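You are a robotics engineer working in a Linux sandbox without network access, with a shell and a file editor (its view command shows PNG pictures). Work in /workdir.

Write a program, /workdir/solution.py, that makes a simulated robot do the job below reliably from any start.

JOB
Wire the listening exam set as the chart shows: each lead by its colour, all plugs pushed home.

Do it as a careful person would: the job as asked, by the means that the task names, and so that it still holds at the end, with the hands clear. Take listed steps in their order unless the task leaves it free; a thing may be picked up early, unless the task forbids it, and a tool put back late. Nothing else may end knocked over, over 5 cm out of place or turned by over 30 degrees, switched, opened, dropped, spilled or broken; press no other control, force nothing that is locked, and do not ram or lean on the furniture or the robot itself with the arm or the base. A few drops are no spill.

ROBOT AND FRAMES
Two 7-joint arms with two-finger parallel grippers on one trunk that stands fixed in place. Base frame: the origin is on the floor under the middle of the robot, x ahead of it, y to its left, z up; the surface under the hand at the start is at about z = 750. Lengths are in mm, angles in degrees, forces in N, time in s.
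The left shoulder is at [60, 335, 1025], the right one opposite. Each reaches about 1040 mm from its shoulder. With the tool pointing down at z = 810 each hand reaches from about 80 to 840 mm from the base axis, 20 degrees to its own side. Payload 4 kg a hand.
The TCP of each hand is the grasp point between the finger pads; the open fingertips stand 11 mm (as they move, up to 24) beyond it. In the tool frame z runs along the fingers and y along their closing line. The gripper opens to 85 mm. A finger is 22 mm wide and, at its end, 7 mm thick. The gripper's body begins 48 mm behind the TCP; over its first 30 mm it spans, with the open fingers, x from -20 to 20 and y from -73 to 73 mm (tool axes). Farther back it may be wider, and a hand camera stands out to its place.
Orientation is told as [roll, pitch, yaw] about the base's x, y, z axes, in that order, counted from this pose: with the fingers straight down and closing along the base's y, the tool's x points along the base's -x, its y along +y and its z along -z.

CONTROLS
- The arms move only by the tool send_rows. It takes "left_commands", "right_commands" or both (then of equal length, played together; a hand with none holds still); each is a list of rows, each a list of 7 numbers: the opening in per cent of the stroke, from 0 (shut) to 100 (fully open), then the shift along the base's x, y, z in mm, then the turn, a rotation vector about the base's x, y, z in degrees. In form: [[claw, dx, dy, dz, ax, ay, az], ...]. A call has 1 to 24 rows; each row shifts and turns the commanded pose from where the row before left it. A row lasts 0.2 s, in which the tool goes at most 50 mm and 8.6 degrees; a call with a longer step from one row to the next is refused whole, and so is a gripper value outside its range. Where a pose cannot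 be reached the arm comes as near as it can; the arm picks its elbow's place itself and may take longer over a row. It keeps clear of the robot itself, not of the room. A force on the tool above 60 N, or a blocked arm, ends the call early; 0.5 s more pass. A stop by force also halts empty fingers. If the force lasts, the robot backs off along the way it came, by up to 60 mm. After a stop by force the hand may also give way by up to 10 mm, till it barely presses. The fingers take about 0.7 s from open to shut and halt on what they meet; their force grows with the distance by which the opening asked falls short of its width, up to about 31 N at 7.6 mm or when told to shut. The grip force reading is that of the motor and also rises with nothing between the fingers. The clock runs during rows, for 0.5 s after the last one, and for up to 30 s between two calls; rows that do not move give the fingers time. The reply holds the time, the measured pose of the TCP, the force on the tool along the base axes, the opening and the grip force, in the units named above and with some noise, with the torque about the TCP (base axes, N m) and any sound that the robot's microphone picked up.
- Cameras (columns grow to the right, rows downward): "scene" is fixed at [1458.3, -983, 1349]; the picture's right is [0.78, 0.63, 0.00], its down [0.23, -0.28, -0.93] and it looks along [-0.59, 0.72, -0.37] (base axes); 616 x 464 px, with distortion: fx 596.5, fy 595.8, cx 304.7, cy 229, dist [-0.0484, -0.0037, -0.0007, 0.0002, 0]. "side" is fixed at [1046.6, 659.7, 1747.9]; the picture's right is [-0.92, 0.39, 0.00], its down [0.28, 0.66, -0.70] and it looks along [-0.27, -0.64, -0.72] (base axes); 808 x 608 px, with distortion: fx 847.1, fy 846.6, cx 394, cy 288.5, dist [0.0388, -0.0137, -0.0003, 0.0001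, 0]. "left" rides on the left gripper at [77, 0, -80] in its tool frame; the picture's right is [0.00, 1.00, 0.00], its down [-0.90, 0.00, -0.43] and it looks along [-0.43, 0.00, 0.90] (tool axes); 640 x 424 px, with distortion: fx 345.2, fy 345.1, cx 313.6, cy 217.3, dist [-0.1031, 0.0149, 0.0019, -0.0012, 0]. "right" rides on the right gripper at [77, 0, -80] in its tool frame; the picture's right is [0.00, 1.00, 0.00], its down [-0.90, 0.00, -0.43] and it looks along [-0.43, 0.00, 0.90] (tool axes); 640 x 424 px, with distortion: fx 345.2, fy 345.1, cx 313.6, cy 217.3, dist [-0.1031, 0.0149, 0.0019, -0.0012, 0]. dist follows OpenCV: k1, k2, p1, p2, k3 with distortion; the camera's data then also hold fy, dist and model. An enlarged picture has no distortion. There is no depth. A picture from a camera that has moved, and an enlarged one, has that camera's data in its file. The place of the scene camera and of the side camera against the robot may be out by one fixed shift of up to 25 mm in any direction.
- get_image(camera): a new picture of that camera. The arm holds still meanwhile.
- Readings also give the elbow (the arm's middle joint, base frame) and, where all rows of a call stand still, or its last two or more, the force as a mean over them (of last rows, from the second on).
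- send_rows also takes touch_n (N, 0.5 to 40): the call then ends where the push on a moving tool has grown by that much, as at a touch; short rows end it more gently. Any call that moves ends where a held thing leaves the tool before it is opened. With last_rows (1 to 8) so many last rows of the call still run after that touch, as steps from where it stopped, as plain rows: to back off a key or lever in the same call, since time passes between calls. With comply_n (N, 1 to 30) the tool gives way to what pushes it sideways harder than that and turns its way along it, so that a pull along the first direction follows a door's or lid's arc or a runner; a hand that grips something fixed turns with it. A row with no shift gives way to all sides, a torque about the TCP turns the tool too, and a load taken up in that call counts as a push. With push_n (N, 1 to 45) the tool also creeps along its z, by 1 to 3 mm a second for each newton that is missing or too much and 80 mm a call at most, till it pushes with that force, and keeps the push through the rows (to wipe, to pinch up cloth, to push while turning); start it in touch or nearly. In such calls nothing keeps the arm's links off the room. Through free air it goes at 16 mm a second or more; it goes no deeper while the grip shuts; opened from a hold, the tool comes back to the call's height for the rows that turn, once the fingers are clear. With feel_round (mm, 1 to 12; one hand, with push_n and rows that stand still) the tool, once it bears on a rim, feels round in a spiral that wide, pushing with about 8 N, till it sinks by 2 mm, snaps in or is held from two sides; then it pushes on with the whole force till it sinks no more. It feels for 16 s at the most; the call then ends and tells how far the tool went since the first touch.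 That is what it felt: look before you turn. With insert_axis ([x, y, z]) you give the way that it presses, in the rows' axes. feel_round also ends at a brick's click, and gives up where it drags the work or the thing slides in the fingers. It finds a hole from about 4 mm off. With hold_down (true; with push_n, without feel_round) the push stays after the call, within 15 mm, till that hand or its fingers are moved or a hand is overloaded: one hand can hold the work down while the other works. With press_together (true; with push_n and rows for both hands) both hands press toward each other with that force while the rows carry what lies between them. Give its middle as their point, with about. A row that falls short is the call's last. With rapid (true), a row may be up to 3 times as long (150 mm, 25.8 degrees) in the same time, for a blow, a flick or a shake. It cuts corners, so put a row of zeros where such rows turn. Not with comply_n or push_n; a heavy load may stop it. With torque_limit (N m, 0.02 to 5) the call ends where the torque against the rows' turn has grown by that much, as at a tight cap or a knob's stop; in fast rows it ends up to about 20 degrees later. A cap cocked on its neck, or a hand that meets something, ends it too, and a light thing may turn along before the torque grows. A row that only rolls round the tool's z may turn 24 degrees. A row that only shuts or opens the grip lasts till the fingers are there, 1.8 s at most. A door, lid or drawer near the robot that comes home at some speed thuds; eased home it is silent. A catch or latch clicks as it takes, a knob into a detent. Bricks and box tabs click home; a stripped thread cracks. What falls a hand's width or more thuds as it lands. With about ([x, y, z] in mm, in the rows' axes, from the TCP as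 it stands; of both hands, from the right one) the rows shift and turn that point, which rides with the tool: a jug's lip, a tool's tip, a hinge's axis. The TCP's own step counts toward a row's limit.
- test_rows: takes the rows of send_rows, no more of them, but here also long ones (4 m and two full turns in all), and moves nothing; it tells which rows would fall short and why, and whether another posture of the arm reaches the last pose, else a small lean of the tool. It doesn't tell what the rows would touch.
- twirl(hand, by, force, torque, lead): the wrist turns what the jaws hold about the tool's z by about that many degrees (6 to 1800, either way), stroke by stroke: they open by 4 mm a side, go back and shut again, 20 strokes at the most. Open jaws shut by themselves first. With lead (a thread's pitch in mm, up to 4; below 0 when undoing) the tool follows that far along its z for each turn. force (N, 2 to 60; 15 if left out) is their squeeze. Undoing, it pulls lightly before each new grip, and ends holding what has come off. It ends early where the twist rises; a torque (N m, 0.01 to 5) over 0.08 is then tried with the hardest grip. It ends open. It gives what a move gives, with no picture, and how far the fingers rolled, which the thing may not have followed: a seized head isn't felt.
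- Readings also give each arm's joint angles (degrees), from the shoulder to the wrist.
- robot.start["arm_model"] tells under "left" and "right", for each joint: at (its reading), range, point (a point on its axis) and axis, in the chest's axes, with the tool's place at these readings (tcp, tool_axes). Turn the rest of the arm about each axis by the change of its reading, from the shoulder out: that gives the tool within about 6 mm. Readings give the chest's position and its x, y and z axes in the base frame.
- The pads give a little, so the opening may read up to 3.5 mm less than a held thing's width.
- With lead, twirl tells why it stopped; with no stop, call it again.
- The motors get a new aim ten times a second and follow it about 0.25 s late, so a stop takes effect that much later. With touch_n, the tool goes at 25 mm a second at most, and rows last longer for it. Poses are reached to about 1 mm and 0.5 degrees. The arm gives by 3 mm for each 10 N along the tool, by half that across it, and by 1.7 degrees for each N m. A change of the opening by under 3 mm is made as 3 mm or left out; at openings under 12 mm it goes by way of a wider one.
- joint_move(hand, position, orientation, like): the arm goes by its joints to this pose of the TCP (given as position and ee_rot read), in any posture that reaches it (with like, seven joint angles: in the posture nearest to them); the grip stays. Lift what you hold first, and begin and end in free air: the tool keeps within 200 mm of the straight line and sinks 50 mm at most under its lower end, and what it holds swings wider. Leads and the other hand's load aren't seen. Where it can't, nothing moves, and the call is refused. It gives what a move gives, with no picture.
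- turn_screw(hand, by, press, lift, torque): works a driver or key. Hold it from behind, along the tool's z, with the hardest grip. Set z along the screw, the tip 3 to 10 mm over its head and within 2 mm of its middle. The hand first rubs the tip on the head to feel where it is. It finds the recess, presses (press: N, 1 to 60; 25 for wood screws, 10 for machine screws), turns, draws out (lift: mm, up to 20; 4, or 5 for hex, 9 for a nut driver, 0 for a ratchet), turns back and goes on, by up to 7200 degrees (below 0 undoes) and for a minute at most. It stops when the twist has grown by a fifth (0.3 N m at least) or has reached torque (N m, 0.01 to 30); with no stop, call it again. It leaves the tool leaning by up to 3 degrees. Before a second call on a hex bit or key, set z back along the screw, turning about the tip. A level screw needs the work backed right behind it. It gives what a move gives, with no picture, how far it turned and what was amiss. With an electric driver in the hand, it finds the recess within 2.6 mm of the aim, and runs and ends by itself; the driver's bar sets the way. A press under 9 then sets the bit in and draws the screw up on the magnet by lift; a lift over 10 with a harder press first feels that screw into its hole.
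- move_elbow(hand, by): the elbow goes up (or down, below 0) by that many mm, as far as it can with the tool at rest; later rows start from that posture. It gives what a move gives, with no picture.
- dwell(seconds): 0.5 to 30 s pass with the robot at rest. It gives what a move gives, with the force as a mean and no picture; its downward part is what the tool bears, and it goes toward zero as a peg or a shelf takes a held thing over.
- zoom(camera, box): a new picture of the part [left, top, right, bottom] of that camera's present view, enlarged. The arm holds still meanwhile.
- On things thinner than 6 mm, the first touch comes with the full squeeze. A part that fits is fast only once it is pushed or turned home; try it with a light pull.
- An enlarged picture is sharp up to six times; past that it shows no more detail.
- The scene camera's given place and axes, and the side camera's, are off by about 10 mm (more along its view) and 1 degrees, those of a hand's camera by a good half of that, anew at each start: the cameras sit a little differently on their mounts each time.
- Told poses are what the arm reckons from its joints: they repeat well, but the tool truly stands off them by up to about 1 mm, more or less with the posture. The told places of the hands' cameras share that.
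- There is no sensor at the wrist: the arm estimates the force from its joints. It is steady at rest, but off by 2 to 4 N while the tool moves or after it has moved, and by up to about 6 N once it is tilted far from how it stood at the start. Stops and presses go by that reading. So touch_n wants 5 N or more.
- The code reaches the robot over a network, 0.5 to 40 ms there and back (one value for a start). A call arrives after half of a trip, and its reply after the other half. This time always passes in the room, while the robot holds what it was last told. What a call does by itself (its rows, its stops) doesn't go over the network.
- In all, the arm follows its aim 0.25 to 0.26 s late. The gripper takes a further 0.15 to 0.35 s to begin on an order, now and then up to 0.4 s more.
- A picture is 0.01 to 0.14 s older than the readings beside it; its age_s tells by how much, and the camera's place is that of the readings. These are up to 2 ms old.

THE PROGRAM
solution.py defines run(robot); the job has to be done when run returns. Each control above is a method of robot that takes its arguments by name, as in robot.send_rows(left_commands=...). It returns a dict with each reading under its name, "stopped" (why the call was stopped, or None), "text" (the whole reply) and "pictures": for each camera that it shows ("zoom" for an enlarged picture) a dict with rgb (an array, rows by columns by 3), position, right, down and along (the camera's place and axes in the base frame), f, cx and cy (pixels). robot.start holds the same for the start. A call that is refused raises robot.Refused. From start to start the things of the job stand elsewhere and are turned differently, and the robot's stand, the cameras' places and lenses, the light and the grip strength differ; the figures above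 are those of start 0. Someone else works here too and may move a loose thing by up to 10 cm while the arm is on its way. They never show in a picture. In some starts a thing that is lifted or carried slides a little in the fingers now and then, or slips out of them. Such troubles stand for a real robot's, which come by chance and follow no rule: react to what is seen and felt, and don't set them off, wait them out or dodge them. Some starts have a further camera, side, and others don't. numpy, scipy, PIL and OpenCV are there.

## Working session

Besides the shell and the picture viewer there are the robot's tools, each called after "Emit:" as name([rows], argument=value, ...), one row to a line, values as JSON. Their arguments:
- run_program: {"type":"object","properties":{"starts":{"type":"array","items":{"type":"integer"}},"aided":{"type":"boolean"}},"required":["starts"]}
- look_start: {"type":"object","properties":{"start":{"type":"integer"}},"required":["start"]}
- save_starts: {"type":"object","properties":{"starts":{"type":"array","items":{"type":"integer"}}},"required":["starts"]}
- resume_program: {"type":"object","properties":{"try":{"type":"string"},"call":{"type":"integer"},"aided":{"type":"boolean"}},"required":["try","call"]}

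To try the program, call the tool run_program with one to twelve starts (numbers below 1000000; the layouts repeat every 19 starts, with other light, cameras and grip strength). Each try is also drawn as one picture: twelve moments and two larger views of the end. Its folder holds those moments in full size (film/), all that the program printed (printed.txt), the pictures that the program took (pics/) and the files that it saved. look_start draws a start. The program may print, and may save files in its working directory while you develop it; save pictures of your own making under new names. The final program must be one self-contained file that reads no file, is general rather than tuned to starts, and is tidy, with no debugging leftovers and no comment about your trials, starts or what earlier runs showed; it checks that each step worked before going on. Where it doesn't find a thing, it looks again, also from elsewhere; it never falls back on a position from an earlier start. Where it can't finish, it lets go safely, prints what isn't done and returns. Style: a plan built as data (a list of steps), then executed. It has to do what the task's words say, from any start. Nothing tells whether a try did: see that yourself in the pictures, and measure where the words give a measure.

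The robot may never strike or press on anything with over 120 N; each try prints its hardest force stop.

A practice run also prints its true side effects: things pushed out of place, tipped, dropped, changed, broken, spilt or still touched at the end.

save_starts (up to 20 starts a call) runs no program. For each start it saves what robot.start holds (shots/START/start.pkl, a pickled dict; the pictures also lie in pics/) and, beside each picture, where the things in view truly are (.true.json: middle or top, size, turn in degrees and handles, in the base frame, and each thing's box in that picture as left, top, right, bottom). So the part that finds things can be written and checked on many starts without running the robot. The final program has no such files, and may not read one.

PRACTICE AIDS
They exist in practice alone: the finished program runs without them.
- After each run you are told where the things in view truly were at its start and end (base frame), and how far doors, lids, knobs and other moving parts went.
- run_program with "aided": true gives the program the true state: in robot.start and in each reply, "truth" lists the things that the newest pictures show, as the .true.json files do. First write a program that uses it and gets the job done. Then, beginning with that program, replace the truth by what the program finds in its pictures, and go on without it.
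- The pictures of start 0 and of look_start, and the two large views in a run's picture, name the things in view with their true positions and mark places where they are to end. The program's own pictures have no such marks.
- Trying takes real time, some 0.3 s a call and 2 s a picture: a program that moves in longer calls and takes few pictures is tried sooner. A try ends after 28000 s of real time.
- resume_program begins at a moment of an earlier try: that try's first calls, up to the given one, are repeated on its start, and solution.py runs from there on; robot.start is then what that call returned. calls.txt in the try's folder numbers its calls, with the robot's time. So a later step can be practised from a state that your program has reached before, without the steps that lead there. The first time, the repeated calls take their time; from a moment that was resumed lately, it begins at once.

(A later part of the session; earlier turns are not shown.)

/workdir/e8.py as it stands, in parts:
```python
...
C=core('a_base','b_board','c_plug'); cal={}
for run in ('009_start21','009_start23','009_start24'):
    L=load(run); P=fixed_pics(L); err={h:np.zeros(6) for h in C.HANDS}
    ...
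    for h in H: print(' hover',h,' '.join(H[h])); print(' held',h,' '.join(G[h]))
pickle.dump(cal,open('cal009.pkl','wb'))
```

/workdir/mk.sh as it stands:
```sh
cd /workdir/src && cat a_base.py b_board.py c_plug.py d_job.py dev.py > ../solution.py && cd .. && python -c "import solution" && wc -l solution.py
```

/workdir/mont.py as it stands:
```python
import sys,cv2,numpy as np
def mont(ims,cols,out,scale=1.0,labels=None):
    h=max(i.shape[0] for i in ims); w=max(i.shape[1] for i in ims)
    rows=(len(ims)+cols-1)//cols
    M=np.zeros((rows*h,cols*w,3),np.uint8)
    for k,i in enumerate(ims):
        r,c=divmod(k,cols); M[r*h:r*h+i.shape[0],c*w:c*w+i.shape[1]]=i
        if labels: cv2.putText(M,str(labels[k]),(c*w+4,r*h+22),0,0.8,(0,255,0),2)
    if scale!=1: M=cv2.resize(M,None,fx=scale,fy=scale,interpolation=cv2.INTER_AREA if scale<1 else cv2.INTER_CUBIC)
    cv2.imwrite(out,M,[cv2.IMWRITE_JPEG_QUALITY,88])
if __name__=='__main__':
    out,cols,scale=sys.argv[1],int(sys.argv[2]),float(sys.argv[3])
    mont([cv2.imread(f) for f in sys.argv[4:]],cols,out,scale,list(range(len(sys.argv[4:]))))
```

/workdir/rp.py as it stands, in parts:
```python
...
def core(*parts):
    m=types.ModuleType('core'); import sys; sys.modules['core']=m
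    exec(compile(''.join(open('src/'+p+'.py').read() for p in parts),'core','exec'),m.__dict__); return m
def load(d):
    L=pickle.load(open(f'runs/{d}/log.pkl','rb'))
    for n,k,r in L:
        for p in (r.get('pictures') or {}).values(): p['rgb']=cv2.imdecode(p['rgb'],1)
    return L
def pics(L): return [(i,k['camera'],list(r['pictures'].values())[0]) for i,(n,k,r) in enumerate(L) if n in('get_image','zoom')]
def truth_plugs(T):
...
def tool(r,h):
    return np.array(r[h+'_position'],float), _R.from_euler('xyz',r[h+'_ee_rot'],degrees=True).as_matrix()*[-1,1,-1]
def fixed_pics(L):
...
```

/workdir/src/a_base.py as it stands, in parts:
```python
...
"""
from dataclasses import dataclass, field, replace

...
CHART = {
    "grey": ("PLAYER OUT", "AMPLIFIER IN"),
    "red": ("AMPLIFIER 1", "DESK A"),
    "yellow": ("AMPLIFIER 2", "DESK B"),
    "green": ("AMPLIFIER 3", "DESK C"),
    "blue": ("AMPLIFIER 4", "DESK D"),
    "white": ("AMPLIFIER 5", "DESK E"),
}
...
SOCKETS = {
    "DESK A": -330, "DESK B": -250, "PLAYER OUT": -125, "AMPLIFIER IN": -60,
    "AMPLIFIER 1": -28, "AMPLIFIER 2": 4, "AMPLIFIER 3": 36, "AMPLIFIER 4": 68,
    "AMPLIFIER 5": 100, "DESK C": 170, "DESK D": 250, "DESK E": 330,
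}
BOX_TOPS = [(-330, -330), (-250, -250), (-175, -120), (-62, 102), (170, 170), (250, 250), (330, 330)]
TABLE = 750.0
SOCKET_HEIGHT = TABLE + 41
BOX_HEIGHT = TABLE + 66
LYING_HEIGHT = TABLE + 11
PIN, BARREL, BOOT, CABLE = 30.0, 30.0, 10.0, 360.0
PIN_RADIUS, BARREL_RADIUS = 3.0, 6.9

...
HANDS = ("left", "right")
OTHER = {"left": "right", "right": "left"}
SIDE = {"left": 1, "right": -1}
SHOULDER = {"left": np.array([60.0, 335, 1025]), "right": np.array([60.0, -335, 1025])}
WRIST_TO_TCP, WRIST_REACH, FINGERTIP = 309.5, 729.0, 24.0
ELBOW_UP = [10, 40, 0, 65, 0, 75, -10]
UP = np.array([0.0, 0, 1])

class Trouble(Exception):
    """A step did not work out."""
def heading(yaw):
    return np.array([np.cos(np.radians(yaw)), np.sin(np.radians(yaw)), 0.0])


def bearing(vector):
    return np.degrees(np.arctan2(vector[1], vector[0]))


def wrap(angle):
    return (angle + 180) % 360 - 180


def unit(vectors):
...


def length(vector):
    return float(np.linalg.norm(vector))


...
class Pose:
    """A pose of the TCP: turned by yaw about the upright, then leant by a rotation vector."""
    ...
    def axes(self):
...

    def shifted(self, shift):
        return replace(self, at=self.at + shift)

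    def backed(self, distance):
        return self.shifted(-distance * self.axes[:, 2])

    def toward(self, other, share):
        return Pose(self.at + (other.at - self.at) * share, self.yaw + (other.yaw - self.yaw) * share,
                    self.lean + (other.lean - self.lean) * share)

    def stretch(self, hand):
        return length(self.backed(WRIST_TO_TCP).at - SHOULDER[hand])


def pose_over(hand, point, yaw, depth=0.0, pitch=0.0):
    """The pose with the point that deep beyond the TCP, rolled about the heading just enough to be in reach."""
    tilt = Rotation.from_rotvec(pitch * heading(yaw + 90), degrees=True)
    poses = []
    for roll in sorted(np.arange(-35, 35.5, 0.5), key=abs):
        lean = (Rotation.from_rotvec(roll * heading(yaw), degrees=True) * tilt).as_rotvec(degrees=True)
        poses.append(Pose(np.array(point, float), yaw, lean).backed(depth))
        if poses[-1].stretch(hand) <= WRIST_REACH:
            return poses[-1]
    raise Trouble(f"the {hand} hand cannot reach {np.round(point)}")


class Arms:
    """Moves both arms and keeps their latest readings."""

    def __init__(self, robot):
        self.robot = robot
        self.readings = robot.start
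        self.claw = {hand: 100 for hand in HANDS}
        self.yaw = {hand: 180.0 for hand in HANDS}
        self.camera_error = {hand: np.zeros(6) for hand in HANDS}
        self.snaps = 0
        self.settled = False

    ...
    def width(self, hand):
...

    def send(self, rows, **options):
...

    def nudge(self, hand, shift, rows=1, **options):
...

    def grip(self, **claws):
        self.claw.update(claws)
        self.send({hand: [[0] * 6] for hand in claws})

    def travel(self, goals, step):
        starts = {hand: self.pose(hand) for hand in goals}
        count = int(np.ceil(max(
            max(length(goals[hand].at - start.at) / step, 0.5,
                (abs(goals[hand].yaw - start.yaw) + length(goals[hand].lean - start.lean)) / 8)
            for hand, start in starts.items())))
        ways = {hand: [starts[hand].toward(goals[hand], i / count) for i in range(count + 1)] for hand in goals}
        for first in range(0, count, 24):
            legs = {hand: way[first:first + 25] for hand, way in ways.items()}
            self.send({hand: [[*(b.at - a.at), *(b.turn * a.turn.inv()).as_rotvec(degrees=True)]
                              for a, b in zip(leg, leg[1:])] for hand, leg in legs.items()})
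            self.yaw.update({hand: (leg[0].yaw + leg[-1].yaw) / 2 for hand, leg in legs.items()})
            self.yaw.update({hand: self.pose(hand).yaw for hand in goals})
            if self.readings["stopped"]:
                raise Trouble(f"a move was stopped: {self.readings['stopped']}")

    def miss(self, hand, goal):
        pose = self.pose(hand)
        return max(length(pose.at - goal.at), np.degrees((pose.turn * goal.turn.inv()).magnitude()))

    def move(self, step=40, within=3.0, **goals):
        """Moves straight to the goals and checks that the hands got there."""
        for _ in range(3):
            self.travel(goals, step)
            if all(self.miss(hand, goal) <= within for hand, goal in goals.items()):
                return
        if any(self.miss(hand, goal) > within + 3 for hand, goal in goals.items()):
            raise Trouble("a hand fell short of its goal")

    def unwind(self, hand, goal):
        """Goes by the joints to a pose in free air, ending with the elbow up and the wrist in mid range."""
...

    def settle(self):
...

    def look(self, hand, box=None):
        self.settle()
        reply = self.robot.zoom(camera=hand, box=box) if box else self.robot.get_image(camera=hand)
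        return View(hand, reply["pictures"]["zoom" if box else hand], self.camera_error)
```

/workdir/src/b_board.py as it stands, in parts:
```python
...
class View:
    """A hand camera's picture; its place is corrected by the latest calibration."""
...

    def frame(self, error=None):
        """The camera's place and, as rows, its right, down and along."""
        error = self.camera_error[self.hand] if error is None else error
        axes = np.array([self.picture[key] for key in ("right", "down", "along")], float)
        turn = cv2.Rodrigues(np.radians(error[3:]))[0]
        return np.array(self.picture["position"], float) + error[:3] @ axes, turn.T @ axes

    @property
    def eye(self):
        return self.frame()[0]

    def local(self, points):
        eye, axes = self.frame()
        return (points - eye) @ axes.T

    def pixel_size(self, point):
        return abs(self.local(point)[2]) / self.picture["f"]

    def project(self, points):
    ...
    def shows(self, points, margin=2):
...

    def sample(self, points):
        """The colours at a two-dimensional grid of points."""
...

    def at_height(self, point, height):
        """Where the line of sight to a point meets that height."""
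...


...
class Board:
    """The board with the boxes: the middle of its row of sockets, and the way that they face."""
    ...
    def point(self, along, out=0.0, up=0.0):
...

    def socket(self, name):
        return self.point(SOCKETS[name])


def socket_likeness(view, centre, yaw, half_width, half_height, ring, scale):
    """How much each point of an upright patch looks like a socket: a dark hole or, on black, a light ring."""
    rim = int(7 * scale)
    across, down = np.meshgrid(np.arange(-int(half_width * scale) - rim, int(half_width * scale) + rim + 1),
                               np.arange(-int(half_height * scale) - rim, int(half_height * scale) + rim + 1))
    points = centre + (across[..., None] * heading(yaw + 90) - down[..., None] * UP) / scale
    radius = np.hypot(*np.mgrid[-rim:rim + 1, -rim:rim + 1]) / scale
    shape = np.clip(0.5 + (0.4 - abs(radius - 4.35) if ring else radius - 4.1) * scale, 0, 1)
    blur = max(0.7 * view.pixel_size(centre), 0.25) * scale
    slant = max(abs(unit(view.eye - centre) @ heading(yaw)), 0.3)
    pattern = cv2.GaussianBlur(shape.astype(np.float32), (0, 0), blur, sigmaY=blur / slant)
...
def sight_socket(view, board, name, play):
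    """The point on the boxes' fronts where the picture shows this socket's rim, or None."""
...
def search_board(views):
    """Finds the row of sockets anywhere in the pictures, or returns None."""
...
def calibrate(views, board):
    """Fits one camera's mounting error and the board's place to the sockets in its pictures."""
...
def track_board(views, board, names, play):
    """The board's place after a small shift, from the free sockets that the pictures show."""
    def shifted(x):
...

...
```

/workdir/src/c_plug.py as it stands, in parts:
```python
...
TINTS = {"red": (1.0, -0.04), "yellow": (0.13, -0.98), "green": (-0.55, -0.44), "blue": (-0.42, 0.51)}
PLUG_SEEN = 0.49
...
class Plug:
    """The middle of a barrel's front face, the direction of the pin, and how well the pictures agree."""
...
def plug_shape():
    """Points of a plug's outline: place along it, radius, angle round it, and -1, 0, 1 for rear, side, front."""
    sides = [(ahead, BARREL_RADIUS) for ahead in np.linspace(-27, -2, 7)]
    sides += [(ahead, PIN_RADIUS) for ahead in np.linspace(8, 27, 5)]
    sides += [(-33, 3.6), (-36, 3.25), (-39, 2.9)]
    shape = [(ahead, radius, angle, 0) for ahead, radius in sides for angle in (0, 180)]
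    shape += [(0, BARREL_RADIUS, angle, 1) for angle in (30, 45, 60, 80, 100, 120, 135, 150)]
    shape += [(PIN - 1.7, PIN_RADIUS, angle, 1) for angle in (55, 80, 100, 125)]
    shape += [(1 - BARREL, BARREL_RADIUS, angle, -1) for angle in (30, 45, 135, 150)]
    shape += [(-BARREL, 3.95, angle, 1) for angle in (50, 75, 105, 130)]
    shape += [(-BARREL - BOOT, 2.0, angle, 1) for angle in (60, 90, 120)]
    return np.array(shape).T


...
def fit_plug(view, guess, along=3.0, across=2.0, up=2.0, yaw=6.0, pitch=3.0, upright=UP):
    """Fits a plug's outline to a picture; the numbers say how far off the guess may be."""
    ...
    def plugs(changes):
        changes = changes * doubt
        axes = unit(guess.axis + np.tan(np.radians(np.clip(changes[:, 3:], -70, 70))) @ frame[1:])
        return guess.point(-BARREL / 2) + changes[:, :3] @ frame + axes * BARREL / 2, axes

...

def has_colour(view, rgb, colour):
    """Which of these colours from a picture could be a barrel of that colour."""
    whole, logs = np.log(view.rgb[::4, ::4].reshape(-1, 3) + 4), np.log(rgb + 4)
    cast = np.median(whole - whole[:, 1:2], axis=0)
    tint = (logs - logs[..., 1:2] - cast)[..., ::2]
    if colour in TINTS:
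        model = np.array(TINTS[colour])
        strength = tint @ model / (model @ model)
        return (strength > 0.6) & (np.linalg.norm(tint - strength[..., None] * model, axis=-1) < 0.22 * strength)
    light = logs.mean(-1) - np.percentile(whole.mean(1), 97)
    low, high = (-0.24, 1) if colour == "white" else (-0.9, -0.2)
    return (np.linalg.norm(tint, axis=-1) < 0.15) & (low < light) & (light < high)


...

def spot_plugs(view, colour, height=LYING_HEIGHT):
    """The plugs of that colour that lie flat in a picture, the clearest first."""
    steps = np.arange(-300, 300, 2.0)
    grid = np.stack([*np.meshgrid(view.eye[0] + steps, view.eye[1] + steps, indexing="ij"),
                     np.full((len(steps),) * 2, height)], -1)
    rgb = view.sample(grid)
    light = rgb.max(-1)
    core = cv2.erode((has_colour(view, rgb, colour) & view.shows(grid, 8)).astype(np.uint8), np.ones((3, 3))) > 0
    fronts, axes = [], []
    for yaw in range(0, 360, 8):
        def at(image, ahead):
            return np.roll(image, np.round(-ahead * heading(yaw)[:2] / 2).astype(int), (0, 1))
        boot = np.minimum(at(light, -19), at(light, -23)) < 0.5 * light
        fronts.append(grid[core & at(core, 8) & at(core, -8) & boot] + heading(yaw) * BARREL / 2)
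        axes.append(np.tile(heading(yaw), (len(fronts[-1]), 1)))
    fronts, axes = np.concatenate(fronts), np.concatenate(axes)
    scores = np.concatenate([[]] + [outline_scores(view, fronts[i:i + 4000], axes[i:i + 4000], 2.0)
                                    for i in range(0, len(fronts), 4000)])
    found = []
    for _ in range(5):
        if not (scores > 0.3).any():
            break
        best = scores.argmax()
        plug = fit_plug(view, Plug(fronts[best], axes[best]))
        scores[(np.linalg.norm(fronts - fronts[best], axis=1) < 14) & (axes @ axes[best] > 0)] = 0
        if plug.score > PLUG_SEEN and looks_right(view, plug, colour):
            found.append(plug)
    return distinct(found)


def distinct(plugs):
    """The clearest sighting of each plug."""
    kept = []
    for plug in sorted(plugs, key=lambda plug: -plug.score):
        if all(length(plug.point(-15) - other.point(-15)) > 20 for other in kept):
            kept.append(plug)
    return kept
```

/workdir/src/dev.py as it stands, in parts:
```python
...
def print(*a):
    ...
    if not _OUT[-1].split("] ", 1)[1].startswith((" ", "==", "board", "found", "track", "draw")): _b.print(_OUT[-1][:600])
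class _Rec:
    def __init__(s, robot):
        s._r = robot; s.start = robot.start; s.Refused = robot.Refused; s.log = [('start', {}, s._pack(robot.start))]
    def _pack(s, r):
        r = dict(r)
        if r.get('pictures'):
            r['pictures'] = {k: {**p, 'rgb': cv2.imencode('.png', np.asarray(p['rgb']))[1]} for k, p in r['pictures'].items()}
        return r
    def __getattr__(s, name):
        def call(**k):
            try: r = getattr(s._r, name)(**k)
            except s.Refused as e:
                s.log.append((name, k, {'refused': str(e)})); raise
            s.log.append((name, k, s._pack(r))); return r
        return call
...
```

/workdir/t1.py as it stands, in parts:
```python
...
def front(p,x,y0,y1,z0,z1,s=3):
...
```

```bash
cd /workdir && cat > e9.py <<'E'
from rp import *
import sys
src=''.join(open('src/'+p+'.py').read() for p in ('a_base','b_board','c_plug'))
cal=pickle.load(open('cal009.pkl','rb')); D=[]
for run in cal:
    L=load(run); P=fixed_pics(L); T=truth_plugs(L[0][2]['truth'])
    for i,h,p,r,box in P:
        at,ax=tool(r,h)
        if box==[150,150,490,375] and at[2]<812 and abs(ax[0,0])<.3:
            c,f,d=min(T,key=lambda t:np.linalg.norm(t[1]-at))
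            if np.linalg.norm((f-21*d-at)[:2])<14 and (run!='009_start24' or i<100): D.append((h,p,cal[run][2],f,d))
for rep in [[],[('3.0, 6.9','3.0, 7.0')],[('3.0, 6.9','3.0, 7.1')],[('3.0, 6.9','3.0, 7.0'),('PIN - 1.7','PIN - 1.0')],[('3.0, 6.9','3.0, 7.0'),('PIN - 1.7','PIN - 0.3')]]:
    s=src
    for a,b in rep: assert a in s; s=s.replace(a,b)
    C=types.ModuleType('core'); sys.modules['core']=C; exec(s,C.__dict__); E=[]
    for h,p,err,f,d in D:
        q=C.fit_plug(C.View(h,p,err),C.Plug(f,d),4,3); e=q.front-f
        if np.linalg.norm(e)<5: E.append((e[0],e@d,e[2],q.rise,q.score))
    print(rep,len(E),np.mean(E,0),np.std(E,0))
E
python e9.py
```

```text
[] 21 [ 0.03 -1.22  1.53 -0.35  0.69] [0.5  0.59 0.37 0.55 0.03]
[('3.0, 6.9', '3.0, 7.0')] 21 [ 0.08 -0.62  0.76  0.16  0.69] [0.48 0.65 0.41 0.56 0.04]
[('3.0, 6.9', '3.0, 7.1')] 21 [ 0.1  -0.07  0.05  0.6   0.69] [0.49 0.7  0.46 0.54 0.04]
[('3.0, 6.9', '3.0, 7.0'), ('PIN - 1.7', 'PIN - 1.0')] 21 [ 0.06 -1.04  1.01 -0.79  0.69] [0.48 0.62 0.38 0.53 0.04]
[('3.0, 6.9', '3.0, 7.0'), ('PIN - 1.7', 'PIN - 0.3')] 21 [ 0.04 -1.48  1.3  -1.72  0.69] [0.48 0.66 0.37 0.48 0.04]
```

```bash
cd /workdir && sed -i 's/PIN_RADIUS, BARREL_RADIUS = 3.0, 6.9/PIN_RADIUS, BARREL_RADIUS = 3.0, 7.05/' src/a_base.py && cat > e10.py <<'E'
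from rp import *
C=core('a_base','b_board','c_plug'); cal=pickle.load(open('cal009.pkl','rb'))
R=[]
for run in cal:
    L=load(run); P=fixed_pics(L); err=cal[run][2]; cur={}
    for i,h,p,r,box in P:
        at,ax=tool(r,h); w=r[h+'_gripper_width']
        if box==[150,199,490,424] and 12<w<15:
            v=C.View(h,p,err); up=-ax[:,2]
            W=lambda f,a: C.Plug(at+ax@f,ax@a)
            if abs(ax[0,0])<.3:
                q=C.fit_plug(v,W(np.array([-21,0,20.]),np.array([-1.,0,0])),2,0.6,1.5,0,2.5,up); cur[h]=((q.front-at)@ax,q.axis@ax); continue
            f,a=cur[h]; row=[]
            for df,dp in (((0,0,0),0),((3,0,0),0),((0,0,-2.5),0),((0,0,0),6),((0,0,0),-6)):
                a2=C.unit(a+[0,0,np.tan(np.radians(dp))]); f2=f+df+21*(a2-a)
                n=C.fit_plug(v,W(f2,a2),.5,.5,.4,0,.7,up); wd=C.fit_plug(v,W(f2,a2),4,.5,2.5,0,7,up)
                tz=lambda q:((q.point(30)-at)@ax)[2]-(f+30*a)[2]
                row+=[wd.score-n.score,tz(n),tz(wd)]
            R.append(row+[at[2]<815])
R=np.array(R)
for near in (0,1):
  X=R[R[:,-1]==near]; print('standoff' if near else 'waiting',len(X))
  for k,name in enumerate(['none','along3','z2.5','p+6','p-6']):
    print(' ',name,'gain',np.percentile(X[:,3*k],[0,10,50,90,100]),'near tip',np.percentile(X[:,3*k+1],[0,10,50,90,100]),'wide tip',np.percentile(X[:,3*k+2],[0,10,50,90,100]))
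E
python e10.py
cat > e11.py <<'E'
from rp import *
C=core('a_base','b_board','c_plug'); cal=pickle.load(open('cal008.pkl','rb'))
for s in cal:
    L=load(f'008_start{s}'); P=pics(L); T=truth_plugs(L[0][2]['truth']); o={'white':[],'grey':[]}
    for i,h,p in P[14:]:
        v=C.View(h,p,cal[s][2])
        for c,f,d in T:
            if c in o and v.shows(np.array([f-50*d,f+30*d]),10).all():
                q=C.fit_plug(v,C.Plug(f,d))
                if q.score<.5: continue
                t=C.unit(v.eye-q.front); n=C.unit(t-(t@q.axis)*q.axis)
                b=np.log(4+np.median(v.sample(np.array([[q.point(a)+7*n for a in np.linspace(-26,-4,12)]]))[0],0))
                w=np.log(v.rgb[::4,::4].reshape(-1,3)+4); cast=np.median(w-w[:,1:2],0); tint=b-b[1]-cast
                o[c].append(b.mean()-np.percentile(w.mean(1),97)-4*(tint[2]-tint[0]))
    print(s,{c:np.percentile(x,[0,50,100]) for c,x in o.items() if x})
E
python e11.py
```

```text
waiting 27
  none gain [-0.05 -0.01 -0.    0.01  0.03] near tip [-1.   -0.43 -0.09  0.33  0.47] wide tip [-0.96 -0.25  0.38  1.06  1.45]
  along3 gain [-0.04 -0.01  0.01  0.03  0.3 ] near tip [-1.12 -0.93 -0.6  -0.17 -0.01] wide tip [-1.04 -0.21  0.38  1.03  1.42]
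  z2.5 gain [-0.06 -0.    0.02  0.06  0.07] near tip [-4.82 -1.94 -1.28 -0.83 -0.38] wide tip [-0.46 -0.18  0.31  0.94  1.39]
  p+6 gain [0.03 0.05 0.12 0.18 0.19] near tip [1.44 2.17 3.32 4.83 5.43] wide tip [-0.35 -0.05  0.47  1.1   1.46]
  p-6 gain [0.01 0.03 0.1  0.15 0.17] near tip [-6.47 -5.4  -3.6  -2.4  -0.68] wide tip [-0.67 -0.25  0.37  1.07  1.44]
standoff 35
  none gain [-0.03 -0.01  0.    0.02  0.04] near tip [-1.35 -0.87  0.    0.41  0.72] wide tip [-11.5   -0.32   0.52   1.16   1.37]
  along3 gain [-0.03 -0.    0.01  0.05  0.28] near tip [-1.31 -0.85 -0.52 -0.06  0.97] wide tip [-11.56  -0.2    0.53   1.09   1.35]
  z2.5 gain [-0.05 -0.01  0.01  0.07  0.09] near tip [-4.05 -3.21 -1.13 -0.52 -0.19] wide tip [-12.17  -0.62   0.4    1.05   1.3 ]
  p+6 gain [0.03 0.05 0.1  0.14 0.17] near tip [2.4  2.84 3.59 5.06 5.9 ] wide tip [-9.21 -0.24  0.52  1.17  1.37]
  p-6 gain [0.   0.04 0.07 0.15 0.19] near tip [-6.91 -5.88 -3.75 -2.9  -2.21] wide tip [-11.75  -0.52   0.54   1.12   1.35]
20 {'white': array([-0.01,  0.08,  0.14]), 'grey': array([-0.66, -0.58, -0.53])}
21 {'white': array([0.01, 0.09, 0.13]), 'grey': array([-0.58, -0.52, -0.47])}
22 {'white': array([-0.01,  0.01,  0.04]), 'grey': array([-0.57, -0.55, -0.52])}
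23 {'white': array([0.09, 0.15, 0.27]), 'grey': array([-0.49, -0.46, -0.39])}
24 {'white': array([0.02, 0.08, 0.13]), 'grey': array([-0.55, -0.52, -0.5 ])}
27 {'white': array([0.06, 0.09, 0.19]), 'grey': array([-0.5 , -0.47, -0.42])}
30 {'white': array([-0.07,  0.  ,  0.06]), 'grey': array([-0.51, -0.48, -0.47])}
31 {'white': array([0.05, 0.07, 0.11]), 'grey': array([-0.56, -0.51, -0.49])}
```

```bash
cd /workdir && cp -r src src_v1 && python - <<'E'
import re
s=open('src/a_base.py').read()
s=s.replace('''BOX_TOPS = [(-330, -330), (-250, -250), (-175, -120), (-62, 102), (170, 170), (250, 250), (330, 330)]''',
'''BOX_TOPS = [(-340, -320), (-260, -240), (-175, -120), (-62, 102), (160, 180), (240, 260), (320, 340)]''')
s=s.replace('''ELBOW_UP = [10, 40, 0, 65, 0, 75, -10]
''','''CAMERA_ON_TOOL = np.array([77.0, 0, -80])
ELBOW_UP = [10, 40, 0, 65, 0, 75, -10]
LEANS = np.arange(-35, 35.5, 0.5)
''')
a=s.index('def pose_over'); b=s.index('class Arms')
s=s[:a]+'''def pose_over(hand, point, yaw, depth=0.0, rolls=LEANS, pitches=LEANS[::2]):
    """The pose with the point that deep beyond the TCP, leant just enough to be in reach."""
    roll, pitch = (grid.reshape(-1, 1) for grid in np.meshgrid(rolls, pitches))
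    leans = (Rotation.from_rotvec(roll * heading(yaw), degrees=True)
             * Rotation.from_rotvec(pitch * heading(yaw + 90), degrees=True))
    wrists = point + (depth + WRIST_TO_TCP) * leans.apply(UP)
    in_reach = np.linalg.norm(wrists - SHOULDER[hand], axis=1) <= WRIST_REACH
    if not in_reach.any():
        raise Trouble(f"the {hand} hand cannot reach {np.round(point)}")
    least = np.argmin(np.where(in_reach, (abs(roll) + 1.5 * abs(pitch)).ravel(), np.inf))
    return Pose(np.array(point, float), yaw, leans[least].as_rotvec(degrees=True)).backed(depth)


def lean_needed(hand, point, yaw):
    try:
        return length(pose_over(hand, point, yaw, FINGERTIP).lean)
    except Trouble:
        return np.inf


'''+s[b:]
s=s.replace('''
    def stretch(self, hand):
        return length(self.backed(WRIST_TO_TCP).at - SHOULDER[hand])
''','')
s=s.replace('''            if self.readings["stopped"]:
                raise Trouble(f"a move was stopped: {self.readings['stopped']}")
''','''            stopped = self.readings["stopped"]
            if stopped and "left the tool" in stopped:
                return
            if stopped:
                raise Trouble(f"a move was stopped: {stopped}")
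''')
s=s.replace('''        self.send({hand: [[0] * 6] for hand in claws})
''','''        self.send({hand: [[0] * 6] for hand in claws})
        self.settle()
''')
s=s.replace('''        return View(hand, reply["pictures"]["zoom" if box else hand], self.camera_error)
''','''        pose = self.pose(hand)
        picture = {**reply["pictures"]["zoom" if box else hand], "position": pose.at + pose.axes @ CAMERA_ON_TOOL}
        return View(hand, picture, self.camera_error)
''')
open('src/a_base.py','w').write(s)

s=open('src/b_board.py').read()
s=s.replace('''        return self.point(SOCKETS[name])
''','''        return self.point(SOCKETS[name])

    def along_of(self, point):
        return (point - self.middle) @ self.side

    def out_of(self, point):
        return (point - self.middle) @ self.out

    def shoved(self, along, distance):
        """The board after that place on it has moved outward by a distance."""
        middle = distance / (1 + (along / GYRATION) ** 2)
        return Board(self.middle + middle * self.out, self.yaw - np.degrees(middle * along / GYRATION ** 2))
''')
open('src/b_board.py','w').write(s)
s=open('src/a_base.py').read()
s=s.replace("TABLE = 750.0\n","GYRATION = 210.0\nTABLE = 750.0\n")
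open('src/a_base.py','w').write(s)

s=open('src/c_plug.py').read()
a=s.index('def has_colour'); b=s.index('def spot_plugs')
s=s[:a]+'''def shade(view, rgb):
    """Colours as tint and lightness, against the picture's colour cast and its brightest parts."""
    whole, logs = np.log(view.rgb[::4, ::4].reshape(-1, 3) + 4), np.log(rgb + 4)
    cast = np.median(whole - whole[:, 1:2], axis=0)
    return (logs - logs[..., 1:2] - cast)[..., ::2], logs.mean(-1) - np.percentile(whole.mean(1), 97)


def has_tint(view, rgb, colour):
    """Which of these colours from a picture could be a barrel of that colour; white and grey are alike here."""
    tint, light = shade(view, rgb)
    if colour not in TINTS:
        return (np.linalg.norm(tint, axis=-1) < 0.17) & (light > -0.9)
    model = np.array(TINTS[colour])
    strength = tint @ model / (model @ model)
    return (strength > 0.6) & (np.linalg.norm(tint - strength[..., None] * model, axis=-1) < 0.22 * strength)


def colours_along(view, plug, places, radius):
    toward = unit(view.eye - plug.front)
    near = unit(toward - (toward @ plug.axis) * plug.axis)
    return view.sample(np.array([[plug.point(ahead) + radius * near for ahead in places]]))[0]


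def barrel_colour(view, plug):
    return np.median(colours_along(view, plug, np.linspace(-26, -4, 12), BARREL_RADIUS), axis=0)


def looks_right(view, plug, colour):
    """Whether a fitted plug is clear, has that tint, and has a black boot between its barrel and its cable."""
    barrel = barrel_colour(view, plug)
    boot = colours_along(view, plug, (-35, -37, -38.5), 3).max(1).min()
    cable = colours_along(view, plug, (-42, -44, -46), 2).max()
    return plug.score > PLUG_SEEN and bool(has_tint(view, barrel, colour)) and boot < 0.55 * min(barrel.max(), cable)


def white_or_grey(view, plug):
    """The white barrels are lighter and warmer than the grey ones."""
    (red, blue), light = shade(view, barrel_colour(view, plug))
    return "white" if light - 4 * (blue - red) > -0.23 else "grey"


'''+s[b:]
s=s.replace('has_colour(view, rgb, colour) &','has_tint(view, rgb, colour) &')
s=s.replace('"""The plugs of that colour that lie flat in a picture, the clearest first."""','"""The plugs of that tint that lie flat in a picture, the clearest first."""')
s=s.replace('for _ in range(5):\n        if not (scores','for _ in range(8):\n        if not (scores')
s=s.replace('if plug.score > PLUG_SEEN and looks_right(view, plug, colour):','if looks_right(view, plug, colour):')
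s=s.replace('''    @property
    def yaw(self):
        return bearing(self.axis)
''','''    def shifted(self, shift):
        return replace(self, front=self.front + shift)

    @property
    def middle(self):
        return self.point(-BARREL / 2)

    @property
    def yaw(self):
        return bearing(self.axis)
''')
s=s.replace('length(plug.point(-15) - other.point(-15)) > 20','length(plug.middle - other.middle) > 12')
s=s.replace('guess.point(-BARREL / 2) + changes','guess.middle + changes')
open('src/c_plug.py','w').write(s)
E
cat > src/d_job.py <<'E'

# -------------------------------------------------------------------------------------- the job

GRIP_POINT, GRIP_DEPTH = -21.0, 19.0     # on the plug from its barrel's front; beyond the TCP
STAND_OFF, SEATED = 10.0, 16.0           # the pin's tip before the socket; inside it
CLAW_WIDE, CLAW_PART, CLAW_PLUG, CLAW_BOOT = 100, 48, 25, 11
TRAVEL_HEIGHT = BOX_HEIGHT + 45
BRACE_DISTANCE, HANDS_APART = 79.0, 200.0
EASY_LEAN = 14.5                         # with more lean the fingertips get only a shallow hold on a lying plug
HOVER_BOX, HELD_BOX = [150, 150, 490, 375], [150, 199, 490, 424]
# Views for the calibration: place along the board, out from it and above it, and turn of the hand.
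SURVEY = [(230, 100, 75, 0), (130, 70, 60, -45), (200, 75, 100, -80), (250, 60, 60, 45),
          (150, 70, 100, 75), (110, 60, 110, 0)]
# Views in search of plugs: place along the board and out from it, and turn of the hand.
SEARCH = [(230, 150, -90), (110, 150, 0), (350, 120, -90), (110, 70, 0), (270, 70, 0),
          (110, 220, 0), (300, 220, -90), (450, 130, -90)]
# Where the pin is tried, aside of and above the aim, after it has met the box.
RETRIES = [(0, 0), (0, 0), (0, 2.5), (0, -2.5), (2.5, 0), (-2.5, 0)]
# The ways, aside and up, in which a plug that sticks is rocked.
ROCKING = [(0, 1), (0, -1), (1, 0), (-1, 0)]


class Job:
    """What is known of the set, and the steps that wire it."""

    def __init__(self, robot):
        self.arms = Arms(robot)
        self.board = None
        self.lying = {colour: [] for colour in CHART}
        self.held = {}
        self.bound_for = {}
        self.seated, self.home = set(), set()

    # Getting about

    def facing(self, hand, along, out, up, turn=0.0):
        return pose_over(hand, self.board.point(along, out, up), self.board.yaw + 180 + turn)

    def raised(self, hand, pose):
        if pose.at[2] >= TRAVEL_HEIGHT - 15:
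            return pose
        return pose_over(hand, np.append(pose.at[:2], TRAVEL_HEIGHT), pose.yaw)

    def rise(self, *hands):
        arms = self.arms
        low = [hand for hand in hands if arms.pose(hand).at[2] < TRAVEL_HEIGHT - 20]
        if low:
            arms.move(within=10, **{hand: arms.pose(hand).backed(25) for hand in low})
            arms.move(within=10, **{hand: self.raised(hand, arms.pose(hand)) for hand in low})

    def hop(self, claw=CLAW_PLUG, **goals):
        """Takes empty hands up, over everything on the table, and down to the goals."""
        self.rise(*goals)
        self.arms.claw.update({hand: claw for hand in goals})
        self.arms.move(within=5, **{hand: self.raised(hand, goal) for hand, goal in goals.items()})
        if any(self.raised(hand, goal) is not goal for hand, goal in goals.items()):
            self.arms.move(step=20, **goals)

    def aside(self, hand, *points):
        """A pose where this hand leaves the other one room to work at these points."""
        along = max(SIDE[hand] * self.board.along_of(point) for point in points) + 290
        return self.facing(hand, SIDE[hand] * max(along, 200), 40, 110)

    # Finding things

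    def unfold(self):
        arms = self.arms
        arms.move(within=30, **{hand: arms.pose(hand).shifted((TABLE + 360 - arms.pose(hand).at[2]) * UP)
                                for hand in HANDS})
        for hand in ("right", "left"):
            arms.unwind(hand, Pose(np.array([600, SIDE[hand] * 300, TABLE + 310]), 180))

    def find_board(self):
        views = []
        for ahead, aside, height in ((720, 200, 170), (660, 300, 200), (760, 130, 150), (600, 200, 250)):
            self.hop(CLAW_WIDE, **{hand: pose_over(hand, np.array([ahead, SIDE[hand] * aside, TABLE + height]), 180)
                                   for hand in HANDS})
            views += [self.arms.look(hand) for hand in HANDS]
            board = search_board(views)
            if board:
                self.board = board
                return views
        raise Trouble("the row of sockets was not found")

    def calibrate_cameras(self):
        views = self.find_board()
        for along, out, up, turn in SURVEY:
            self.arms.move(**{hand: self.facing(hand, SIDE[hand] * along, out, up, SIDE[hand] * turn) for hand in HANDS})
            views += [self.arms.look(hand) for hand in HANDS]
        boards = [calibrate([view for view in views if view.hand == hand], self.board) for hand in HANDS]
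        self.board = Board(np.mean([board.middle for board in boards], 0), np.mean([board.yaw for board in boards]))
        dbg("board", self.board.middle, self.board.yaw, boards[0].middle - boards[1].middle, self.arms.camera_error)

    def check_board(self, names):
        """Looks whether the board has shifted, from before these free sockets."""
        places = [SOCKETS[name] for name in names]
        middle, half = np.mean(places), max(np.ptp(places), HANDS_APART) / 2
        for play, out in ((8, 18), (15, 40), (15, 18)):
            self.hop(**{hand: self.facing(hand, middle + SIDE[hand] * half, out, 70) for hand in HANDS})
            views = [self.arms.look(hand) for hand in HANDS]
            board, seen = track_board(views, self.board, set(SOCKETS) - self.seated, play)
            dbg("track", board.middle, round(board.yaw, 2), len(seen), set(names) - seen)
            if seen >= set(names):
                self.board = board
                return
            if out > 20 and len(self.seated) < 7:
                self.find_board()
        raise Trouble("the sockets are not where they were")

    def loose_plugs(self, view, colour, height=LYING_HEIGHT):
        """The plugs of that tint in a picture, but for those in sockets and those known to be of other leads."""
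        def is_loose(plug):
            raised = view.at_height(plug.middle, SOCKET_HEIGHT)
            return (self.board.out_of(plug.middle) > 12
                    and all(length(raised - self.board.point(SOCKETS[name], 18)) > 16 for name in self.seated)
                    and all(length(plug.middle - other.middle) > 10
                            for lead in CHART if lead != colour for other in self.lying[lead]))

        return [plug for plug in spot_plugs(view, colour, height) if is_loose(plug)]

    def search_plugs(self, wanted):
        """Looks over the table till it has seen as many loose plugs of each colour as are wanted."""
        self.lying.update({colour: [] for colour in wanted})
        for along, out, turn in SEARCH:
            self.hop(CLAW_WIDE, **{hand: self.facing(hand, SIDE[hand] * along + 15, out, 105, SIDE[hand] * turn)
                                   for hand in HANDS})
            views = [self.arms.look(hand) for hand in HANDS]
            for colour in [colour for colour in wanted if len(self.lying[colour]) < wanted[colour]]:
                found = [plug for view in views for plug in self.loose_plugs(view, colour)
                         if colour in TINTS or white_or_grey(view, plug) == colour]
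                self.lying[colour] = distinct(self.lying[colour] + found, 30)[:wanted[colour]]
            if all(len(self.lying[colour]) == wanted[colour] for colour in wanted):
                break
        dbg("found", {c: [(*np.round(p.front).astype(int).tolist(), round(p.yaw), round(p.score, 2)) for p in self.lying[c]] for c in wanted})

    def find_leads(self):
        self.search_plugs({colour: 2 for colour in CHART})

    def plugs_of(self, colour, count):
        """The loose plugs of a lead from right to left, looked for if they are not known."""
        if len(self.lying[colour]) < count:
            self.search_plugs({colour: count})
        if not self.lying[colour]:
            raise Trouble(f"no loose {colour} plug was found")
        return sorted(self.lying[colour], key=lambda plug: self.board.along_of(plug.front))

    # Taking plugs

    def grasp_pose(self, hand, plug):
        """The fingers either side of a lying plug, as deep as the surface under it lets them."""
        point = plug.point(GRIP_POINT)
        outward = bearing(point - SHOULDER[hand])
        pose = pose_over(hand, point, outward + np.clip((plug.yaw - outward) % 360, 5, 355), FINGERTIP)
        room = BARREL_RADIUS - abs(pose.axes[2, :2]) @ [11, 13]
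        return pose.backed(-np.clip(room, 1.5, FINGERTIP - GRIP_DEPTH))

    def grasp_lean(self, hand, plug):
        return lean_needed(hand, plug.point(GRIP_POINT), plug.yaw)

    def holds(self, hand):
        return 12 < self.arms.width(hand) < 15.5

    def hover(self, colour, plugs):
        """Brings each hand over its plug, and returns the plugs as they are seen from there."""
        arms, plugs, unsure = self.arms, dict(plugs), list(plugs)
        for _ in range(4):
            arms.move(step=20, **{hand: self.grasp_pose(hand, plugs[hand]).backed(28) for hand in unsure})
            for hand in list(unsure):
                view, guess = arms.look(hand, HOVER_BOX), plugs[hand]
                plug = fit_plug(view, guess, along=4, across=3)
                if not looks_right(view, plug, colour):
                    near = [plug for plug in self.loose_plugs(arms.look(hand), colour, guess.middle[2])
                            if length(plug.middle - guess.middle) < 60]
                    if not near:
                        raise Trouble(f"a {colour} plug is not where it was")
                    plug = near[0]
                elif length(plug.middle - guess.middle) < 8:
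                    unsure.remove(hand)
                dbg(" hover", hand, plug.front - guess.front, plug.front[2], plug.rise, round(plug.score, 2), round(length(arms.pose(hand).lean)))
                plugs[hand] = plug
            if not unsure:
                return plugs
        raise Trouble(f"a {colour} plug does not lie still")

    def pick(self, colour, plugs):
        """Grips a lying plug with each hand named; what lies too near for a finger is first parted from it."""
        arms = self.arms
        self.lying[colour] = []
        self.hop(**{hand: self.grasp_pose(hand, plug).backed(28) for hand, plug in plugs.items()})
        for _ in range(4):
            plugs = self.hover(colour, plugs)
            goals = {hand: self.grasp_pose(hand, plug) for hand, plug in plugs.items()}
            arms.travel(goals, 7)
            arms.settle()
            blocked = [hand for hand in plugs if arms.pose(hand).at[2] - goals[hand].at[2] > 2.2]
            dbg(" down", *[(hand, arms.pose(hand).at - goals[hand].at, arms.force(hand)[2]) for hand in plugs])
            if not blocked:
                break
            arms.grip(**{hand: CLAW_PART for hand in blocked})
            arms.move(step=10, within=5, **{hand: arms.pose(hand).backed(20) for hand in plugs})
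            arms.claw.update({hand: CLAW_PLUG for hand in blocked})
        else:
            raise Trouble(f"there is no room for the fingers beside a {colour} plug")
        arms.grip(**{hand: 0 for hand in plugs})
        for hand, plug in plugs.items():
            pose = arms.pose(hand)
            self.held[hand] = Plug((plug.front - pose.at) @ pose.axes * [1, 0, 1], unit(plug.axis @ pose.axes * [1, 0, 1]))
        if not all(self.holds(hand) for hand in plugs):
            self.let_go(*plugs)
            raise Trouble(f"a {colour} plug is not well in the fingers")

    def held_plug(self, hand, pose=None):
        pose, plug = pose or self.arms.pose(hand), self.held[hand]
        return Plug(pose.at + pose.axes @ plug.front, pose.axes @ plug.axis)

    def holding_pose(self, hand, tip, yaw):
        """The pose that holds the plug level, with its tip at that point."""
        held = self.held[hand]
        pose = pose_over(hand, tip - (PIN - held.front[0]) * heading(yaw), yaw, held.front[2],
                         pitches=[-held.rise if abs(held.rise) > 2.5 else 0])
        return pose.shifted(tip - self.held_plug(hand, pose).point(PIN))

    def see_held(self, hand, view, doubtful=False):
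        """Measures how the plug sits in the fingers; a doubtful view counts only if it clearly shows a slide."""
        pose = self.arms.pose(hand)
        plug = fit_plug(view, self.held_plug(hand), 4, 0.5, 2.5, 0, 7, -pose.axes[:, 2])
        if doubtful and plug.score < fit_plug(view, self.held_plug(hand), 0.5, 0.5, 0.4, 0, 0.7, -pose.axes[:, 2]).score + 0.06:
            return
        self.held[hand] = Plug((plug.front - pose.at) @ pose.axes, plug.axis @ pose.axes, plug.score)
        dbg(" held", hand, self.held[hand].front, self.held[hand].rise, round(plug.score, 2), self.arms.width(hand))

    def let_go(self, *hands):
        self.arms.grip(**{hand: CLAW_PLUG for hand in hands})
        for hand in hands:
            self.held.pop(hand, None)

    def still_holding(self):
        """The hands that have not lost their plug."""
        lost = [hand for hand in self.held if not self.holds(hand)]
        if lost:
            print("a plug has slipped out of the fingers")
            self.let_go(*lost)
        return list(self.held)

    # Making room

    def in_loop(self, colour, plug):
        """Whether this lead, once it is plugged in, lies over, around or close by that plug."""
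        places = [SOCKETS[name] for name in CHART[colour]]
        bulge = 0.44 * np.sqrt((CABLE - 10) ** 2 - np.ptp(places) ** 2)
        points = np.array([plug.point(ahead) for ahead in (-40, -20, 0, 20)])
        along = (self.board.along_of(points) - np.mean(places)) / (np.ptp(places) / 2 + 35)
        reach = BARREL + BOOT + 34 + bulge * np.sqrt(np.clip(1 - along ** 2, 0, 1))
        return bool(((abs(along) < 1) & (self.board.out_of(points) < reach)).any())

    def clear_lead(self, colour, earlier, inward):
        """Shifts a lying lead, if need be, out of the earlier leads' loops and into easy reach."""
        plugs = dict(zip(("right", "left"), self.plugs_of(colour, 2)))
        if not self.suit_both_hands(list(plugs.values())):
            return

        def cost(shift):
            moved = {hand: plug.shifted(shift) for hand, plug in plugs.items()}
            if any(self.in_loop(other, plug) for other in earlier for plug in moved.values()):
                return 1000 + length(shift)
            lean = max(self.grasp_lean(hand, plug) for hand, plug in moved.items())
            return length(shift) + (20 * (lean - 11) + 100 * (lean > EASY_LEAN)) * (lean > 11) * (inward or shift.any())

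        lengthwise = unit((plugs["left"].front - plugs["right"].front) * [1, 1, 0])
        shifts = [along * lengthwise - out * self.board.out
                  for along in range(-260, 261, 10) for out in ((0, 25, 50) if inward else (0,))]
        if cost(np.zeros(3)) > 100 and (shift := min(shifts, key=cost)).any():
            dbg("shift", colour, shift, cost(shift))
            self.shift_lead(colour, plugs, shift)

    def shift_lead(self, colour, plugs, shift):
        arms = self.arms
        self.pick(colour, plugs)
        plugs = {hand: self.held_plug(hand) for hand in plugs}
        level = {hand: Plug(np.append(plug.middle[:2], LYING_HEIGHT) + BARREL / 2 * heading(plug.yaw), heading(plug.yaw))
                 for hand, plug in plugs.items()}
        for move in (9 * UP, 9 * UP + shift, 1.5 * UP + shift):
            arms.move(step=15, **{hand: self.holding_pose(hand, level[hand].point(PIN - 2) + move, arms.pose(hand).yaw)
                                  for hand in self.still_holding()})
        if len(self.still_holding()) == 2:
            self.lying[colour] = [plug.shifted(shift) for plug in level.values()]
        self.let_go(*plugs)

    # Plugging in

    def suit_both_hands(self, plugs):
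        return (len(plugs) == 2 and self.board.along_of(plugs[1].middle) - self.board.along_of(plugs[0].middle) > 260
                and max(self.grasp_lean(hand, plug) for hand, plug in zip(("right", "left"), plugs)) < 26)

    def share_out(self, plugs, names):
        """Which hand takes which plug to which socket."""
        if self.suit_both_hands(plugs):
            return dict(zip(("right", "left"), zip(plugs, names)))

        def effort(choice):
            hand, plug, name = choice
            at_socket = lean_needed(hand, self.board.point(SOCKETS[name], 80), self.board.yaw + 180)
            return max(self.grasp_lean(hand, plug) - 10, 0) * 3 + min(at_socket, 40) + 0.001 * length(plug.front - SHOULDER[hand])

        hand, plug, name = min(((hand, plug, name) for hand in HANDS for plug, name in zip(plugs, names)), key=effort)
        return {hand: (plug, name)}

    def aim_pose(self, hand, tip):
        return self.holding_pose(hand, tip, self.board.yaw + 180)

    def waiting_pose(self, hand, along):
        return self.aim_pose(hand, self.board.point(along, 26, 34))

    def carry(self):
        """Turns the held plugs toward the boxes high enough for the cable to clear the other leads."""
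        arms, board = self.arms, self.board
        places = {hand: SOCKETS[self.bound_for[hand]] for hand in self.held}
        if len(places) == 2:
            places["left"] = max(places["left"], places["right"] + HANDS_APART)
        middle = np.mean([arms.pose(hand).at for hand in self.held], 0)
        arms.move(step=10, **{hand: arms.pose(hand).backed(15) for hand in self.held})
        lifted = {hand: np.append((0.95 * arms.pose(hand).at + 0.05 * middle)[:2], TABLE + 150) for hand in self.held}
        for pose_of in (lambda hand: pose_over(hand, lifted[hand], arms.pose(hand).yaw),
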